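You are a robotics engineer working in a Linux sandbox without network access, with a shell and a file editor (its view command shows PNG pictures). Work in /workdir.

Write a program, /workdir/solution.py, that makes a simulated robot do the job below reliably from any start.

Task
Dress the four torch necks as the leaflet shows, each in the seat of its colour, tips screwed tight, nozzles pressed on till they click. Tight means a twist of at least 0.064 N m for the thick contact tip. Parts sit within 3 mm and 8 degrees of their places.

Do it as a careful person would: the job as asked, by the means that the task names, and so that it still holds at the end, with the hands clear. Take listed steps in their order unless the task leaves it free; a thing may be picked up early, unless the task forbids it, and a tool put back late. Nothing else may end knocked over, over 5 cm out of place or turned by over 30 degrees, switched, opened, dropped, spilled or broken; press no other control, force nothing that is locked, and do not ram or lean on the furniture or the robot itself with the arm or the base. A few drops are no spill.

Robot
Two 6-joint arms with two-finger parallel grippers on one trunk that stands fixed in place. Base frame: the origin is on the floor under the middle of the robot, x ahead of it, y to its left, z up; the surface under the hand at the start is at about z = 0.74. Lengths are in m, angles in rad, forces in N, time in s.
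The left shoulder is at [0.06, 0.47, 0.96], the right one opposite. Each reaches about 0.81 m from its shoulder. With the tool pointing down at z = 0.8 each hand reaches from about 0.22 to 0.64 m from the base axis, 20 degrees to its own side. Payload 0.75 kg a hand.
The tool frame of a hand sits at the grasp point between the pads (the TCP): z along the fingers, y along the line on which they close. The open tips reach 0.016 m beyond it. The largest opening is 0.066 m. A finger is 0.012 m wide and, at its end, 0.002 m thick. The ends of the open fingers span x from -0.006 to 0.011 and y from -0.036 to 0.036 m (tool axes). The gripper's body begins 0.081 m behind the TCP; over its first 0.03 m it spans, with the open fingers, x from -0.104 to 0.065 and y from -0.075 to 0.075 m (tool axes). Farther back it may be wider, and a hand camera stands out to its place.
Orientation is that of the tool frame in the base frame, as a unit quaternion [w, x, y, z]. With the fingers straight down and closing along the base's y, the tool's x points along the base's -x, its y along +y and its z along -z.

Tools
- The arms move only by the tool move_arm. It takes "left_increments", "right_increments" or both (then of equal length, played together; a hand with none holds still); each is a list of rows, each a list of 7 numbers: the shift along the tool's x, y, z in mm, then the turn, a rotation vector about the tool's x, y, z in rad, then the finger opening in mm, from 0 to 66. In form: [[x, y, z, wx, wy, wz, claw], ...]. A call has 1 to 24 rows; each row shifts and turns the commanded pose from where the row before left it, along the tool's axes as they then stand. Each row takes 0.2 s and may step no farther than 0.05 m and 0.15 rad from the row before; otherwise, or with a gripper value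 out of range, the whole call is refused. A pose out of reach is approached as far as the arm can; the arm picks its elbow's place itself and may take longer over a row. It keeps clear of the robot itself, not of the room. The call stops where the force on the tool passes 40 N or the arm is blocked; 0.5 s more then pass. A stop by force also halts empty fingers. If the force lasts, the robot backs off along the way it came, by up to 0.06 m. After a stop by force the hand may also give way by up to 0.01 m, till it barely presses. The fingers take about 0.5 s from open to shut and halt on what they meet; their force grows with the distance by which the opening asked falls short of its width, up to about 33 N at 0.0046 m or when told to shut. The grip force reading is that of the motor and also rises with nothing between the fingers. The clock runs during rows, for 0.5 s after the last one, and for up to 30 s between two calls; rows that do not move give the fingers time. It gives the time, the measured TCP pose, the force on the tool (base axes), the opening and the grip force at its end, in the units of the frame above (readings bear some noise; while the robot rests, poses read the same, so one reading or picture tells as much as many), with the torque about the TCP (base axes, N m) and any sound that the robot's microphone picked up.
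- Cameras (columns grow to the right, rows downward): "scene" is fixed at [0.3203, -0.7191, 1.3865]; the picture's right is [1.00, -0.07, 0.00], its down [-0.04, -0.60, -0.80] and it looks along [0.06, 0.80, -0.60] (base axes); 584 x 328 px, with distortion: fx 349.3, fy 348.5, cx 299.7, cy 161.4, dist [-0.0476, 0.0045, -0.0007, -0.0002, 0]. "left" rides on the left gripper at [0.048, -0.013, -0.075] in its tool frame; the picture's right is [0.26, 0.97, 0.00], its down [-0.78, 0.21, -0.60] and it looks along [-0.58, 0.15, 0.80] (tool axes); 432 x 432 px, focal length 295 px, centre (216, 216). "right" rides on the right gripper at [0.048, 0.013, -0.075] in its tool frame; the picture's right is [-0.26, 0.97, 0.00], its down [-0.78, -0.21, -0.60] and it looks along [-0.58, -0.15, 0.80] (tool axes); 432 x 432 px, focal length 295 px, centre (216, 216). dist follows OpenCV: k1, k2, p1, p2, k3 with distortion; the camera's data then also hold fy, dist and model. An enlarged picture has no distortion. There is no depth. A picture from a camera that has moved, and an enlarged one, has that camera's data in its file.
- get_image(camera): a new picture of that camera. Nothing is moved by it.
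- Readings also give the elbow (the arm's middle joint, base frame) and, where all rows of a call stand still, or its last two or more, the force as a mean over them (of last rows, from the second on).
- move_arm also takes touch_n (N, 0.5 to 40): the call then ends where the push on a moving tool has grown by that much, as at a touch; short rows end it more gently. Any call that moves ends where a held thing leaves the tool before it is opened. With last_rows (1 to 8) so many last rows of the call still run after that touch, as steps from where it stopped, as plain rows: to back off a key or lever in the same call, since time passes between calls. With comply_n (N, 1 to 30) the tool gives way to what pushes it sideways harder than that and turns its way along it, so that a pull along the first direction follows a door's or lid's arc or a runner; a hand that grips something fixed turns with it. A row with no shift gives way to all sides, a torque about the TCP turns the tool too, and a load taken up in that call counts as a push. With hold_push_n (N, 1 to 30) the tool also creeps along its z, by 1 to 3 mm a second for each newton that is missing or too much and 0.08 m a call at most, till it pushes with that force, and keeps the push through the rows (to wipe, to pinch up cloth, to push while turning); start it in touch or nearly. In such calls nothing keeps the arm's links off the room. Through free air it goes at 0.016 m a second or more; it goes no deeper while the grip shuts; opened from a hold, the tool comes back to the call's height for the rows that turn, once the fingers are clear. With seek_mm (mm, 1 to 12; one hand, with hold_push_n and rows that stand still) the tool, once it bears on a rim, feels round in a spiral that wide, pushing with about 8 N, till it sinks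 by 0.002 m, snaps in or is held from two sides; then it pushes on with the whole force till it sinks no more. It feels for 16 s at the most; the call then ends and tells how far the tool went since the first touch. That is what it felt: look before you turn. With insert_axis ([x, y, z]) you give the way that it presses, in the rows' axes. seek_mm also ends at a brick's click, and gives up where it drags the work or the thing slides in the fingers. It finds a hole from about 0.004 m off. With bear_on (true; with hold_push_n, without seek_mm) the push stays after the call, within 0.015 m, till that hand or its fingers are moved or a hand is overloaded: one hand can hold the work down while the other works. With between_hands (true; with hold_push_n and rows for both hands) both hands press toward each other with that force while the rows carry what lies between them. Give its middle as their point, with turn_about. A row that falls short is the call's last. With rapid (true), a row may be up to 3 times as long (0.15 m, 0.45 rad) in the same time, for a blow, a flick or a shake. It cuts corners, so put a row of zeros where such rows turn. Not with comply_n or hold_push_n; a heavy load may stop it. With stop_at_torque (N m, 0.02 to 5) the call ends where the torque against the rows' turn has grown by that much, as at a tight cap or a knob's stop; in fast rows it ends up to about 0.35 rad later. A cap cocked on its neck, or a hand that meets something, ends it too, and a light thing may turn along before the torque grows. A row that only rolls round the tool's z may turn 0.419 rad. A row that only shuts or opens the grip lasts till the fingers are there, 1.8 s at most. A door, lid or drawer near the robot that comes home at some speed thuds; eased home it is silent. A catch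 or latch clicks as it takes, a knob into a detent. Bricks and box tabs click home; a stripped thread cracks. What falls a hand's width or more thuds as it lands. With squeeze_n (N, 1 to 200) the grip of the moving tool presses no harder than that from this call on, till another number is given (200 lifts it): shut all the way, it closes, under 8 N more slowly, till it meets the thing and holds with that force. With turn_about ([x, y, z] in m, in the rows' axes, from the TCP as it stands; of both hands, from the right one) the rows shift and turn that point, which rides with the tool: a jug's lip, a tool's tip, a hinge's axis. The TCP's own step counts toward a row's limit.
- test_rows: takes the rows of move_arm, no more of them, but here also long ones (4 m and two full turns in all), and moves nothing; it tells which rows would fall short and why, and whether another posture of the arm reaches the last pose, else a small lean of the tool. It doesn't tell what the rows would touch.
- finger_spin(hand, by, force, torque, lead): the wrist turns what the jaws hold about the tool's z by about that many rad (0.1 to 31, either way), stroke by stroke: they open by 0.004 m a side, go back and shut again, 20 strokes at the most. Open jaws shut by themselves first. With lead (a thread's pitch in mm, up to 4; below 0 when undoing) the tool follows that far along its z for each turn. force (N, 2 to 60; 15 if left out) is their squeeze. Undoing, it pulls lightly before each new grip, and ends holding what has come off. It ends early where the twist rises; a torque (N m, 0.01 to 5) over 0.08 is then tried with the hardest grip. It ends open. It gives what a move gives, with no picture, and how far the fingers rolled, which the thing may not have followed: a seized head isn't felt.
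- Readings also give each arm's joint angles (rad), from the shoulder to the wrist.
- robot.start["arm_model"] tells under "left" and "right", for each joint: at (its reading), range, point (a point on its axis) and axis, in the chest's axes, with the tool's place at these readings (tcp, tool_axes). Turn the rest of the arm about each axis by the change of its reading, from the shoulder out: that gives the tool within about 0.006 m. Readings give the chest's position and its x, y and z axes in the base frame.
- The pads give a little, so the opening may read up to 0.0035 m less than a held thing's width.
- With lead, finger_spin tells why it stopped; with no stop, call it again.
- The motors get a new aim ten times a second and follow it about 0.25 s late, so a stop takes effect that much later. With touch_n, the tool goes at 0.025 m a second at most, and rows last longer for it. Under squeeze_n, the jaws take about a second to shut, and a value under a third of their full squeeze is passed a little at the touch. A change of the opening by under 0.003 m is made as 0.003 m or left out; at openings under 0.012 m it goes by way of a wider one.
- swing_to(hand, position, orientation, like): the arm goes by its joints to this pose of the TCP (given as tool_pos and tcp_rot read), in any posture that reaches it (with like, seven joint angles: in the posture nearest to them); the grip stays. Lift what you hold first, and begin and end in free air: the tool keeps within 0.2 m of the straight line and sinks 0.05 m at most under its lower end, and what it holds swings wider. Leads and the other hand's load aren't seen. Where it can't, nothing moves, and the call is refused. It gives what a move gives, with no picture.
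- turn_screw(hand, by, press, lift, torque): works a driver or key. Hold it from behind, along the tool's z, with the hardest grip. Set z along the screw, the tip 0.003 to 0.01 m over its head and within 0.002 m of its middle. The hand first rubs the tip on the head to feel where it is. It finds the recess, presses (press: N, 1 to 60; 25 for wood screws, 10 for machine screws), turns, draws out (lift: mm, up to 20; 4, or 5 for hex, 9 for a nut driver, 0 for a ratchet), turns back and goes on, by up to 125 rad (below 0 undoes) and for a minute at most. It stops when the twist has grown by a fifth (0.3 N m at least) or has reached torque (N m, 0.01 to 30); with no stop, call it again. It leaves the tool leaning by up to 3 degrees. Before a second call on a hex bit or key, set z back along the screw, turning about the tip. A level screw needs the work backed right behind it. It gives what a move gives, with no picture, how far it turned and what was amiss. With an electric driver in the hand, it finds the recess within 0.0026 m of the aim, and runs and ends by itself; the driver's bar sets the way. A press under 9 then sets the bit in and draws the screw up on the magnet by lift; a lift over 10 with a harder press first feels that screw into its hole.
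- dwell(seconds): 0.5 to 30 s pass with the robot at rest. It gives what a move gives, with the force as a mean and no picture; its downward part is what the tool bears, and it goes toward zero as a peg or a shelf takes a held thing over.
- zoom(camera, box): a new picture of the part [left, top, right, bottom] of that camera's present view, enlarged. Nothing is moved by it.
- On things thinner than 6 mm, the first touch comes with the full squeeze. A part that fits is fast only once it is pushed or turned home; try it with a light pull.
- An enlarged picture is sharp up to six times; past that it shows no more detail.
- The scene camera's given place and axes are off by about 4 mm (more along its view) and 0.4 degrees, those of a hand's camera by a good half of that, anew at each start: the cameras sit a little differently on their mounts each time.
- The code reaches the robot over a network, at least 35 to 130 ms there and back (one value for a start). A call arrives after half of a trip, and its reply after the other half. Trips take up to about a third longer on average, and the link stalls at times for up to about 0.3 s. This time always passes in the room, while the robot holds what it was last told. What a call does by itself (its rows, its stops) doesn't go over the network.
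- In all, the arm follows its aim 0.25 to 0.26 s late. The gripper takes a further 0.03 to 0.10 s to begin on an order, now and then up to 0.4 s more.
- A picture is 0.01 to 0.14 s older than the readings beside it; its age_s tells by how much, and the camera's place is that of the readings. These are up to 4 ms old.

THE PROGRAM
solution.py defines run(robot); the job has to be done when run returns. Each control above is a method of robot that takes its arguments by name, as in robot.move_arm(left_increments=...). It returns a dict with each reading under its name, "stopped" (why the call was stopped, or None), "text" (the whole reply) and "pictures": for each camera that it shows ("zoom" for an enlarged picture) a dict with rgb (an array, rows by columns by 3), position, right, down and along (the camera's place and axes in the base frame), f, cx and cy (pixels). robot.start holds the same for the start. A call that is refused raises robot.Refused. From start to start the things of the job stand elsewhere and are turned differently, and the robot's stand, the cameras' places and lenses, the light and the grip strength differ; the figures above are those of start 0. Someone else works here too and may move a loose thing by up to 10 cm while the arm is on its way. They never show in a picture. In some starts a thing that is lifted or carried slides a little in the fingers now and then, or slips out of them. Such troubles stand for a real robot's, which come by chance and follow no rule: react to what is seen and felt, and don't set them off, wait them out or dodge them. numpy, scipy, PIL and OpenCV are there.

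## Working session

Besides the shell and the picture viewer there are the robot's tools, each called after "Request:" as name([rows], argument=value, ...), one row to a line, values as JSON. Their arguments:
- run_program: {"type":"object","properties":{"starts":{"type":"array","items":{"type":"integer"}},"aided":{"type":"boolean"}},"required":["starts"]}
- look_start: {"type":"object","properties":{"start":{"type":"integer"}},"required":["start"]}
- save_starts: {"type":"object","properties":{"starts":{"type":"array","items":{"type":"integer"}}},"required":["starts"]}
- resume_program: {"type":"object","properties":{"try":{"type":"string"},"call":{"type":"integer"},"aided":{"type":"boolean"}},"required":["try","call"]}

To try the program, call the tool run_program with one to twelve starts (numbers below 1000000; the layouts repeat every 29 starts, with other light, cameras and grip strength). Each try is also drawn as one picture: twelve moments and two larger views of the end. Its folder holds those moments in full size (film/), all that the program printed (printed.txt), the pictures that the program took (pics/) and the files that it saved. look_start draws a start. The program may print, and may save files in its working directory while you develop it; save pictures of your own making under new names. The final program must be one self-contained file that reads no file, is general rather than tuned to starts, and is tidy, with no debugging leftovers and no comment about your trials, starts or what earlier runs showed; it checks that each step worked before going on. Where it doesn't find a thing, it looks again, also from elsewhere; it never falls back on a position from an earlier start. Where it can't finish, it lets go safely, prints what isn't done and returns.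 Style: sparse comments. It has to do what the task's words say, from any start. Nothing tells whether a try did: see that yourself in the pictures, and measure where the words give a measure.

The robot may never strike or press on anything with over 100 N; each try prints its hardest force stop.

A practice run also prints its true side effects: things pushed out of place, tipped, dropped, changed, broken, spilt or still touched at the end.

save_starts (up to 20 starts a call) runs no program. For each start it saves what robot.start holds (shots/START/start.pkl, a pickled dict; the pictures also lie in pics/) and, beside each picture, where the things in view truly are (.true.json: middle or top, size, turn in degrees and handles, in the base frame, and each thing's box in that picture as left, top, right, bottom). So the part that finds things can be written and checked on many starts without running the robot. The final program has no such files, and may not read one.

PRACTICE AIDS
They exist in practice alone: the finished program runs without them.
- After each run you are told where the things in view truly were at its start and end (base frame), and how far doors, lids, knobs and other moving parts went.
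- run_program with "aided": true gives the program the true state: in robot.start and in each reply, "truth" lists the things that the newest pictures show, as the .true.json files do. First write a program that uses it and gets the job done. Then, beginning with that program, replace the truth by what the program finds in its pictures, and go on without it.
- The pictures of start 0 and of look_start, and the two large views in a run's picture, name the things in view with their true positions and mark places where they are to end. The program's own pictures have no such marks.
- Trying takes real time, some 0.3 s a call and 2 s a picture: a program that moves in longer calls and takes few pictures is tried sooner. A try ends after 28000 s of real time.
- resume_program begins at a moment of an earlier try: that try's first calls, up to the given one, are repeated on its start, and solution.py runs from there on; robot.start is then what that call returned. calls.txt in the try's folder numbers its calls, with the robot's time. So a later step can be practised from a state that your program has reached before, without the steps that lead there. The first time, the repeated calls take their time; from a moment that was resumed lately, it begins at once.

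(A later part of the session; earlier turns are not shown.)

```bash
cd /workdir && grep -v "sight\|mount\| hand \|locate\|refit\|table\|width" runs/033_start2/notes.txt | cut -c1-150 | awk '/confirm tip/{printf "%s ", $6; next} {print}' | head -150
```

```text
#73 123 SURVEY [('r', -211, -117), ('r', -60, -13), ('r', -43, 182), ('r', -181, 34), ('d', -63, 51), ('d', -165, -272), ('d', -149, -332), ('d', -209
#73 123 TAKE nozzle [ 64.  -4. 754.] left cost 1.7 tilt 32 az -68 op 39 skew 0.3 q [-37  62  49 -26  43   7]
#88 153 SETDOWN nozzle
#99 167   sink [ 1.  -1.9  4.7] F [0.2, -1.5, -1.3] op 0.027
#99 167   letgo [-197.  137.  754.] err [ 1.1 -2.   5.1] op 0.027 clicks 0
#101 170 INSPECT nozzle [-214.  108.  754.]
#104 172 TAKE nozzle [ 98. -66. 754.] right cost 0.7 tilt 27 az 52 op 34 skew 0.0 q [ 36  60  53  14  39 -59]
#116 192 SETDOWN nozzle
#122 199   sink [ 0.9  1.8 -1. ] F [1.2, 0.2, 4.8] op 0.0274
#122 199   letgo [-108. -205.  754.] err [ 0.9  1.8 -1.1] op 0.0274 clicks 0
#124 202 INSPECT nozzle [-114. -172.  754.]
#127 204 RECOVER
#145 231 SURVEY [('r', -43, 182), ('r', -60, -13), ('r', -181, 34), ('r', -211, -117), ('d', -63, 51), ('d', -165, -272), ('d', -209, -67), ('d', -149
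#145 231 TAKE green neck [-95. 245. 811.] left cost 0.0 tilt 50 az -85 op 33 skew 0.0 q [ -7  27 128  95 -48 -34]
#147 244 !! SETBACK out of reach < glide withdraw travel reach_for take
#147 244   travel missed [ -2  22 130 102 -51 -38] [-68  39  32  19 113 108]
#147 244 RECOVER
#147 244 TAKE green neck [-95. 245. 811.] left cost 0.0 tilt 50 az 90 op 33 skew 0.0 q [ -47   46   85   27   91 -151]
#158 260 PUT green neck the green seat left az 180 q [-42  65  45 -56  46  76]
#173 280   sink [ 0.6 -0.5  0.1] F [0.1, -0.2, -0.1] op 0.0232
#174 298   seek [ -0.8  -2.6 -20. ] F [-1.6, -8.2, 6.0]
#175 299   letgo [   0. -108.  752.] err [-0.3 -1.8  0.7] op 0.0232 clicks 0
#179 302   confirm green neck proud 0.76 home True
#179 302 TAKE red neck [ 45. 245. 811.] left cost 0.0 tilt 38 az -115 op 33 skew 0.0 q [ -9  49  71 -41  77 119]
#191 315 PUT red neck the red seat left az 180 q [-58  59  48  36  62 -82]
#206 333   sink [-1.2  0.1  0. ] F [1.2, -1.4, -0.4] op 0.0232
#207 352   seek [  3.5  -0.1 -22.1] F [8.0, -12.2, 5.3]
#208 353   letgo [  0. -36. 752.] err [ 0.5  0.8 -1.9] op 0.0232 clicks 0
#212 355   confirm red neck proud 0.31 home True
#212 355 TAKE blue neck [-165.  245.  811.] left cost 0.0 tilt 25 az 90 op 33 skew 0.0 q [ -47   23  112   14   66 -150]
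#226 370 PUT blue neck the blue seat left az 0 q [-41  40  79 -14  38  19]
#240 387   sink [ 0.4 -0.4 -3. ] F [-3.7, 2.3, -0.8] op 0.0236
#243 391   letgo [  0.  36. 752.] err [ 1.6 -1.4  0.7] op 0.0236 clicks 0
#247 394   confirm blue neck proud 0.35 home True
#247 394 TAKE white neck [-25. 245. 811.] left cost 0.0 tilt 25 az 5 op 33 skew 0.0 q [-33  22 115  30  29 -67]
#259 408 PUT white neck the white seat left az 0 q [-42  33  91  16  36 -42]
#273 421   sink [ 0.3  1.4 -6.3] F [-3.3, 2.9, -1.1] op 0.0232
#275 424   letgo [  0. 108. 752.] err [0.6 0.7 1.1] op 0.0232 clicks 0
#279 426   confirm white neck proud 0.7 home True
#279 426 TAKE ring [-181.   34.  745.] right cost 0.0 tilt 20 az 60 op 37 skew 0.0 q [66 46 79  0 33 11]
#292 446 PUT ring the green seat right az 340 q [42 34 80  3 45  5]
#305 460   sink [ 1.5  1.4 -1.9] F [-4.1, -3.1, 5.6] op 0.0281
#314 469   sink [-0.9 -0.7 -6.9] F [-3.6, -2.9, 0.6] op 0.0281
#317 472   letgo [   0. -108.  837.] err [-1.3  0.3  0.8] op 0.0281 clicks 0
#321 475   confirm ring proud -0.52 home True
#321 475 TAKE ring [-211. -117.  745.] left cost 0.0 tilt 20 az -70 op 37 skew 0.0 q [-69  51  69  -4  41   0]
#333 493 PUT ring the blue seat left az 40 q [-45  40  69   2  54 -20]
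#345 506   sink [-1.2  1.5 -6.1] F [-4.5, 5.2, 0.6] op 0.0281
#347 509   letgo [  0.  36. 837.] err [-0.5  0.5  0.9] op 0.0281 clicks 0
#351 511   confirm ring proud -0.54 home True
#351 511 TAKE ring [-43. 182. 745.] left cost 0.0 tilt 20 az -100 op 37 skew 0.0 q [-26  37  99 -33  43  94]
#359 522 PUT ring the white seat left az 65 q [-38  31  87  -2  44  -6]
#371 536   sink [-0.3  1.4 -5.6] F [-2.6, 1.8, 1.1] op 0.0289
#373 538   letgo [  0. 108. 837.] err [-0.5  1.3  1.7] op 0.0289 clicks 0
#377 541   confirm ring proud -0.1 home True
#377 541 TAKE ring [-60. -13. 745.] left cost 0.0 tilt 40 az -20 op 37 skew 0.0 q [-59  47  87  58  29 -93]
#390 557 PUT ring the red seat left az 350 q [-52  42  73  24  33 -44]
#402 570   sink [-1.6  0.9 -7.4] F [-3.2, 4.0, 0.9] op 0.0285
#404 572   letgo [  0. -36. 837.] err [-1.   1.5  1.5] op 0.0285 clicks 0
#408 575   confirm ring proud -0.03 home True
#408 575 TAKE diffuser [-209.  -67.  750.] left cost 0.0 tilt 20 az -70 op 27 skew 0.0 q [-66  43  85  -6  34   3]
#420 589 PUT diffuser the white seat left az 30 q [-38  28  86  -3  47   0]
#428 597   sink [-1.8  2.  -7.5] F [-3.5, 3.8, 0.0] op 0.019
#431 601   letgo [  0. 108. 864.] err [-1.9  1.4  1. ] op 0.019 clicks 0
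#435 604   confirm diffuser proud -0.36 home True
#435 604 TAKE diffuser [-165. -272.  750.] right cost 0.0 tilt 40 az 60 op 27 skew 0.0 q [ 28  22 151 -33 -35   9]
#447 621 PUT diffuser the blue seat right az 350 q [51 42 68  0 27  6]
#459 637   sink [-0.3 -0.2 -4.3] F [-3.1, -2.5, 0.4] op 0.019
#461 639   letgo [  0.  36. 864.] err [-2.6  0.8  0.9] op 0.019 clicks 0
#465 642   confirm diffuser proud -0.19 home True
#465 642 TAKE diffuser [-149. -332.  750.] right cost 0.0 tilt 20 az -90 op 27 skew 0.0 q [ 39  25 122 -16  46 148]
#474 655 PUT diffuser the green seat right az 130 q [42 31 81  2 46  6]
#483 666   sink [-0.7 -0.9 -4.4] F [-4.1, -3.1, 0.7] op 0.0186
#486 670   letgo [   0. -108.  864.] err [-0.3  1.  -0.2] op 0.0186 clicks 0
#490 672   confirm diffuser proud -0.69 home True
#490 672 TAKE diffuser [-63.  51. 750.] left cost 0.0 tilt 40 az 10 op 27 skew 0.0 q [ -61   46   87   52   49 -112]
#503 691 PUT diffuser the red seat left az 305 q [-49  37  76   3  27 -11]
#516 705   sink [ 0.7 -3.8  1.5] F [-6.1, 6.4, 6.0] op 0.0186
#527 715   sink [-0.9  1.4 -6. ] F [-2.3, 1.2, 2.4] op 0.0186
#529 718   letgo [  0. -36. 864.] err [-1.1  1.3  1.3] op 0.0186 clicks 0
#533 720   confirm diffuser proud -0.27 home True
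#533 720 INSPECT tip [-138.  144.  746.]
#536 725 INSPECT tip [113. 261. 746.]
#539 728 INSPECT tip [-66. 128. 746.]
#542 731 INSPECT tip [ 101. -232.  746.]
#546 737 TAKE tip [-139.  145.  746.] left cost 0.0 tilt 5 az 12 op 19 skew 0.0 q [-48  31 107   3  40 -66]
#558 754 PUT tip the red seat left az 320 q [-52  46  99 -19 -60   7]
#571 770   sink [-0.1 -0.1 -1.5] F [-3.1, 3.6, 6.3] op 0.0106
#571 770   letgo [  0. -36. 877.] err [-0.7  0.5  7.6] op 0.0106 clicks 0
5.35 #575 773 SCREW the red seat
5.35 4.51 4.67 4.43 3.66 3.69 3.19 3.41 3.02 2.59 2.4 2.29 1.73 1.68 1.41 1.28 0.86 0.66 0.4 0.25 0.1 -0.03 0.15 0.11 #731 1122 TAKE tip [121. 262. 746.] left cost 0.0 tilt 10 az 21 op 19 skew 0.0 q [-21  53  65   4  57 132]
#741 1140 PUT tip the blue seat left az 315 q [-43  31 114  -1 -40  -4]
#750 1153   sink [ 0.6 -0.8  1.7] F [-2.6, 2.7, 7.6] op 0.0106
#757 1159   sink [ 0.5 -0.5  1.9] F [-2.6, 4.2, 7.0] op 0.0106
#764 1165   sink [-0.  -0.7 -1.6] F [-2.6, 1.9, 4.1] op 0.0106
#764 1165   letgo [  0.  36. 877.] err [ 1.  -0.8  7.6] op 0.0106 clicks 0
5.18 #768 1168 SCREW the blue seat
5.34 5.22 5.19 5.01 4.69 4.25 4.08 3.61 3.07 2.95 2.72 2.34 1.99 1.76 1.51 1.16 0.68 0.7 0.42 0.44 0.42 0.54 0.7 #919 1477 TAKE tip [  95. -227.  746.] right cost 0.0 tilt 5 az -33 op 19 skew 0.0 q [27 57 56 -1 64 65]
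#929 1494 PUT tip the green seat right az 45 q [ 40  39 119   0 -75   4]
#944 1515   sink [ 0.3  0.  -1.5] F [-3.3, -2.0, 6.2] op 0.0106
#944 1515   letgo [   0. -108.  877.] err [-0.5  0.   6.7] op 0.0106 clicks 0
5.19 #948 1518 SCREW the green seat
5.25 4.68 4.53 4.06 3.56 3.24 2.96 2.56 2.49 1.46 0.91 1.56 1.14 0.83 0.55 0.25 0.47 0.57 0.54 #1097 1816 TAKE tip [-67. 128. 746.] left cost 0.0 tilt 20 az -81 op 19 skew 0.0 q [-35  35 103 -32  32  67]
#1108 1834 PUT tip the white seat left az 280 q [ -19   53  101 -129   97  155]
#1116 1845   sink [ 0.7  0.4 -2.5] F [-4.5, 1.8, 6.6] op 0.0106
#1116 1845   letgo [  0. 108. 877.] err [0.6 0.6 6.9] op 0.0106 clicks 0
#1120 1848 !! SETBACK the tip is not where it was seen < lose confirm push_home put next_part
#1120 1848 RECOVER
#1169 1917 SURVEY [('n', -201, -203), ('n', -220, 110), ('n', -131, -178), ('n', 91, -153)] leaflet [168. -19.]
#1169 1917 !! SETBACK a tip is missing < fetch next_part persist work run
#1169 1917 RECOVER
#1214 1982 SURVEY [('n', -201, -203), ('n', -220, 110), ('n', -131, -178), ('n', 88, -155)] leaflet [168. -19.]
#1214 1982 !! SETBACK a tip is missing < fetch next_part persist work run
#1214 1982 RECOVER
#1233 2017 SURVEY [('t', 104, -166), ('n', -201, -203), ('n', -131, -178), ('n', -220, 110), ('n', 105, -181)] leaflet [168. -19.]
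#1233 2017 INSPECT tip [ 104. -166.  746.]
#1236 2022 RECOVER
#1282 2090 SURVEY [('n', -201, -203), ('n', -220, 110), ('n', -131, -178), ('n', 89, -155)] leaflet [168. -19.]
#1282 2090 !! SETBACK a tip is missing < fetch next_part persist work run
#1282 2090 RECOVER
#1326 2160 SURVEY [('n', -220, 110), ('n', -201, -203), ('n', -131, -178), ('n', 89, -155)] leaflet [168. -19.]
#1326 2160 !! SETBACK a tip is missing < fetch next_part persist work run
#1326 2160 RECOVER
#1370 2226 SURVEY [('n', -220, 110), ('n', -201, -203), ('n', -131, -178), ('n', 89, -155)] leaflet [168. -19.]
#1370 2226 !! SETBACK a tip is missing < fetch next_part persist work run
#1370 2226 RECOVER
#1416 2302 SURVEY [('n', -220, 110), ('n', -201, -203), ('n', -131, -178), ('n', 89, -155)] leaflet [168. -19.]
#1416 2302 !! SETBACK a tip is missing < fetch next_part persist work run
#1416 2302 !! SETBACK a tip is missing < persist work run <module> _run_code
```

```bash
cd /workdir && R=runs/033_start2; grep -n "passed its limit\|blocked\|left the tool" $R/moves.txt | cut -c1-230; grep -A1 "seek_mm" $R/moves.txt | cut -c1-600 | head -4; grep -B1 "stop_at_torque" $R/moves.txt | grep -v "^--" | sed 's/ p \[.*\] q/ q/; s/{.*}//; s/stopped in row/STOP/' | cut -c1-170
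```

```text
661:#907 1462.9 l n23 p [ -2.1  38.1 903.5] q [-55.7  32.9 100.9 -72.5 -40.9  44.6] F [-0.6, 0.8, 2.6] M [-0.02, -0.03, -0.1] op 0.0106 33.2 {'stop_at_torque': 0.09} stopped in row 8 (left hand): the force on the tool passed its l
666:#914 1472.2 l n24 p [ -1.1  38.1 902. ] q [-56.1  33.6  99.8 -74.8 -42.   45.8] F [-0.4, 2.0, 0.6] M [-0.04, 0.03, -0.11] op 0.0106 33.1 {'stop_at_torque': 0.09} stopped in row 9 (left hand): the force on the tool passed its l
#174 298.3 l n2 p [  -1.2 -105.1  803.6] q [-42.1  63.7  48.9 -62.7  43.9  84. ] F [-1.6, -8.2, 6.0] M [-0.23, -0.11, 0.21] op 0.0232 32.8 {'hold_push_n': 8, 'seek_mm': 3, 'insert_axis': [0.7699565802906517, -0.008592036370676145, 0.6380384325243504]} 
    left joints allow a turn about the tool's z of: [1.571, -4.538] | the left tool went since the first touch: [-0.0005, 0.0012, -0.0006]
--
#207 352.0 l n2 p [ -3.  -34.3 812.4] q [-58.5  57.3  53.5  40.   57.5 -86.4] F [8.0, -12.2, 5.3] M [0.08, -0.08, 0.05] op 0.0232 33.2 {'hold_push_n': 8, 'seek_mm': 3, 'insert_axis': [0.6190260952436663, -0.012043911264392545, 0.785278063878544]} 
#687 1011.9 r n2 q [ 33.6  37.6  92.3 -72.8 -45.1  54.4] F [-3.6, -2.4, 1.8] M [0.06, -0.06, -0.01] op 0.0106 33.3  
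#688 1020.1 r n24 q [ 58.9  36.7  93.4  79.  -42.8 -50.8] F [-2.2, -5.4, 2.0] M [0.09, 0.03, 0.08] op 0.0106 33.3  
#693 1027.5 r n2 q [ 33.6  37.2  92.5 -73.3 -44.7  55.1] F [-4.4, -3.4, 1.5] M [-0.05, -0.04, -0.09] op 0.0106 32.9  
#694 1035.3 r n24 q [ 58.9  36.6  93.9  77.8 -42.8 -49.5] F [-2.6, -4.3, 2.0] M [0.12, 0.01, 0.05] op 0.0106 32.7  
#699 1042.6 r n2 q [ 33.6  37.3  92.7 -72.5 -45.   53.9] F [-4.6, -3.4, 0.8] M [0.09, 0.03, -0.03] op 0.0106 33.0  
#700 1053.2 r n24 q [ 58.8  36.5  94.1  77.3 -42.5 -49.1] F [-2.5, -4.6, 2.8] M [0.1, 0.09, 0.15] op 0.0103 32.8  
#707 1062.1 r n2 q [ 33.6  37.5  92.3 -73.1 -45.   54.8] F [1.5, 1.7, 0.7] M [0.04, -0.01, 0.09] op 0.0106 32.8  
#708 1069.9 r n24 q [ 58.8  36.7  93.5  78.4 -42.7 -50. ] F [-3.0, -5.7, 2.4] M [0.07, 0.03, 0.07] op 0.0106 33.5  
#713 1077.3 r n2 q [ 33.5  37.4  92.5 -72.8 -45.2  54.5] F [-4.4, -2.6, 1.8] M [0.03, -0.04, 0.05] op 0.0106 33.0  
#714 1087.1 r n24 q [ 58.9  36.9  93.3  78.1 -43.2 -49.3] F [-2.1, -4.5, 3.4] M [-0.01, -0.04, 0.18] op 0.0106 32.8  
#719 1094.5 r n2 q [ 33.5  37.5  92.6 -72.1 -44.9  54. ] F [-2.4, -1.8, 2.0] M [-0.02, -0.02, 0.1] op 0.0106 32.8  
#720 1101.3 r n23 q [ 58.8  36.9  93.6  77.7 -42.8 -49.4] F [-2.9, -4.4, 4.1] M [-0.03, 0.03, 0.17] op 0.0106 32.9  
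#725 1108.6 r n2 q [ 33.5  37.6  92.5 -72.1 -45.1  54.1] F [-3.1, -2.4, 2.0] M [0.07, 0.08, 0.11] op 0.0106 32.6  
#726 1114.9 r n24 q [ 58.9  36.8  93.5  78.2 -42.9 -49.7] F [-2.9, -5.9, 3.1] M [0.02, 0.02, 0.15] op 0.0106 33.6  
#870 1382.0 l n2 q [-60.7  40.9  85.  -97.8 -58.8  58.7] F [2.4, -4.1, 0.5] M [-0.02, 0.0, 0.08] op 0.0103 32.7  
#871 1387.4 l n24 q [-36.9  29.3 108.2  35.  -30.4 -28.4] F [-4.5, 1.3, 2.7] M [0.02, 0.02, 0.07] op 0.0106 33.3  
#876 1394.3 l n2 q [-60.8  41.   85.2 -97.3 -58.8  57.6] F [-3.5, 5.0, 0.7] M [-0.04, 0.0, -0.05] op 0.0106 33.3  
#877 1402.6 l n24 q [-36.8  29.3 108.2  35.4 -30.3 -28.7] F [-3.7, 2.3, 2.7] M [0.14, 0.01, 0.03] op 0.0106 33.2  
#884 1411.6 l n2 q [-60.7  40.9  85.3 -97.7 -58.4  58.4] F [0.1, 2.0, 2.3] M [-0.07, 0.05, 0.04] op 0.0106 33.3  
#885 1419.6 l n23 q [-36.8  29.7 107.8  35.5 -30.6 -28.9] F [-4.3, 2.7, 3.3] M [0.08, 0.02, 0.15] op 0.0106 32.4  
#892 1428.8 l n2 q [-60.6  40.5  85.5 -97.5 -58.2  58.2] F [3.6, -5.6, -0.9] M [-0.04, -0.11, 0.09] op 0.0106 33.1  
#893 1435.2 l n23 q [-36.8  29.2 108.1  35.4 -30.7 -28.9] F [-5.2, 2.0, 3.2] M [0.07, -0.03, 0.12] op 0.0106 33.2  
#900 1444.2 l n2 q [-60.7  41.   85.1 -98.  -58.5  58.3] F [-2.1, 3.2, 0.5] M [-0.06, 0.02, 0.09] op 0.0106 33.2  
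#901 1452.0 l n24 q [-36.7  29.7 108.   35.3 -30.8 -28.7] F [-3.8, 1.8, 1.4] M [0.11, -0.01, 0.1] op 0.0106 33.9  
#906 1459.0 l n2 q [-60.7  40.7  85.2 -97.5 -58.5  57.9] F [-2.4, 3.0, 1.9] M [-0.03, 0.09, 0.04] op 0.0106 32.8  
#907 1462.9 l n23 q [-55.7  32.9 100.9 -72.5 -40.9  44.6] F [-0.6, 0.8, 2.6] M [-0.02, -0.03, -0.1] op 0.0106 33.2  STOP 8 (left hand): the force on the tool passed its l
#913 1468.2 l n2 q [-60.7  41.   84.8 -98.2 -58.7  58. ] F [-4.3, 5.7, 2.8] M [-0.03, 0.08, -0.12] op 0.0106 33.5  
#914 1472.2 l n24 q [-56.1  33.6  99.8 -74.8 -42.   45.8] F [-0.4, 2.0, 0.6] M [-0.04, 0.03, -0.11] op 0.0106 33.1  STOP 9 (left hand): the force on the tool passed its l
#1041 1701.1 r n2 q [ 20.4  48.1  79.7 -90.1 -80.7  55.1] F [-1.0, -0.1, 2.2] M [0.02, 0.09, 0.13] op 0.0106 33.5  
#1042 1706.5 r n24 q [ 41.8  29.3 119.3   4.8 -49.3   1.7] F [2.8, 2.2, 0.1] M [0.09, -0.05, 0.03] op 0.0106 32.8  
#1058 1732.7 r n2 q [ 20.7  47.7  80.  -90.  -80.4  55. ] F [-5.2, -0.9, 1.8] M [-0.02, 0.06, 0.11] op 0.0106 32.9  
#1059 1738.1 r n24 q [ 41.9  29.4 118.6   5.  -48.7   1.2] F [0.5, 0.5, 0.9] M [0.05, -0.02, 0.06] op 0.0106 32.7  
#1064 1744.5 r n2 q [ 20.6  47.3  80.2 -90.3 -80.   55.4] F [-6.7, -1.7, 2.7] M [0.03, -0.03, -0.07] op 0.0103 32.9  
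#1065 1754.3 r n24 q [ 42.2  29.5 118.6   5.8 -49.4   1. ] F [1.4, 0.7, -0.2] M [-0.08, 0.09, 0.12] op 0.0106 33.0  
#1070 1760.6 r n2 q [ 20.6  47.7  80.1 -90.1 -80.2  55.1] F [-6.7, -2.2, 2.5] M [0.05, 0.02, -0.09] op 0.0106 33.3  
#1071 1764.5 r n24 q [ 23.2  38.6  99.3 -71.6 -65.2  43. ] F [-3.7, -0.6, 0.3] M [0.0, -0.07, -0.06] op 0.0106 33.1  STOP 8 (right hand): the torque grew by the amount as
#1077 1769.9 r n2 q [ 20.5  47.9  79.7 -90.3 -80.7  55.6] F [1.4, -0.2, 1.5] M [-0.01, -0.09, 0.13] op 0.0106 33.2  
#1078 1779.7 r n24 q [ 42.1  29.6 118.9   5.3 -49.3   1.2] F [1.3, -1.1, 0.6] M [-0.05, 0.05, 0.12] op 0.0106 33.3  
#1084 1786.8 r n2 q [ 20.8  47.6  80.3 -90.  -80.   54.9] F [4.0, 1.9, -0.5] M [0.08, 0.12, -0.02] op 0.0106 33.0  
#1085 1794.0 r n24 q [ 29.3  32.3 112.8 -43.7 -54.8  26.7] F [-1.2, 0.4, 0.9] M [0.02, -0.18, -0.11] op 0.0084 32.8  STOP 15 (right hand): the torque grew by the amount a
#1091 1800.0 r n2 q [ 20.6  47.8  79.9 -90.1 -80.6  55.5] F [0.5, 0.2, 2.3] M [-0.02, 0.0, 0.06] op 0.0106 32.7  
#1092 1809.4 r n24 q [ 41.8  29.4 119.    4.8 -49.2   1.7] F [1.9, 0.1, 0.3] M [-0.06, 0.13, -0.01] op 0.0106 33.0  
```

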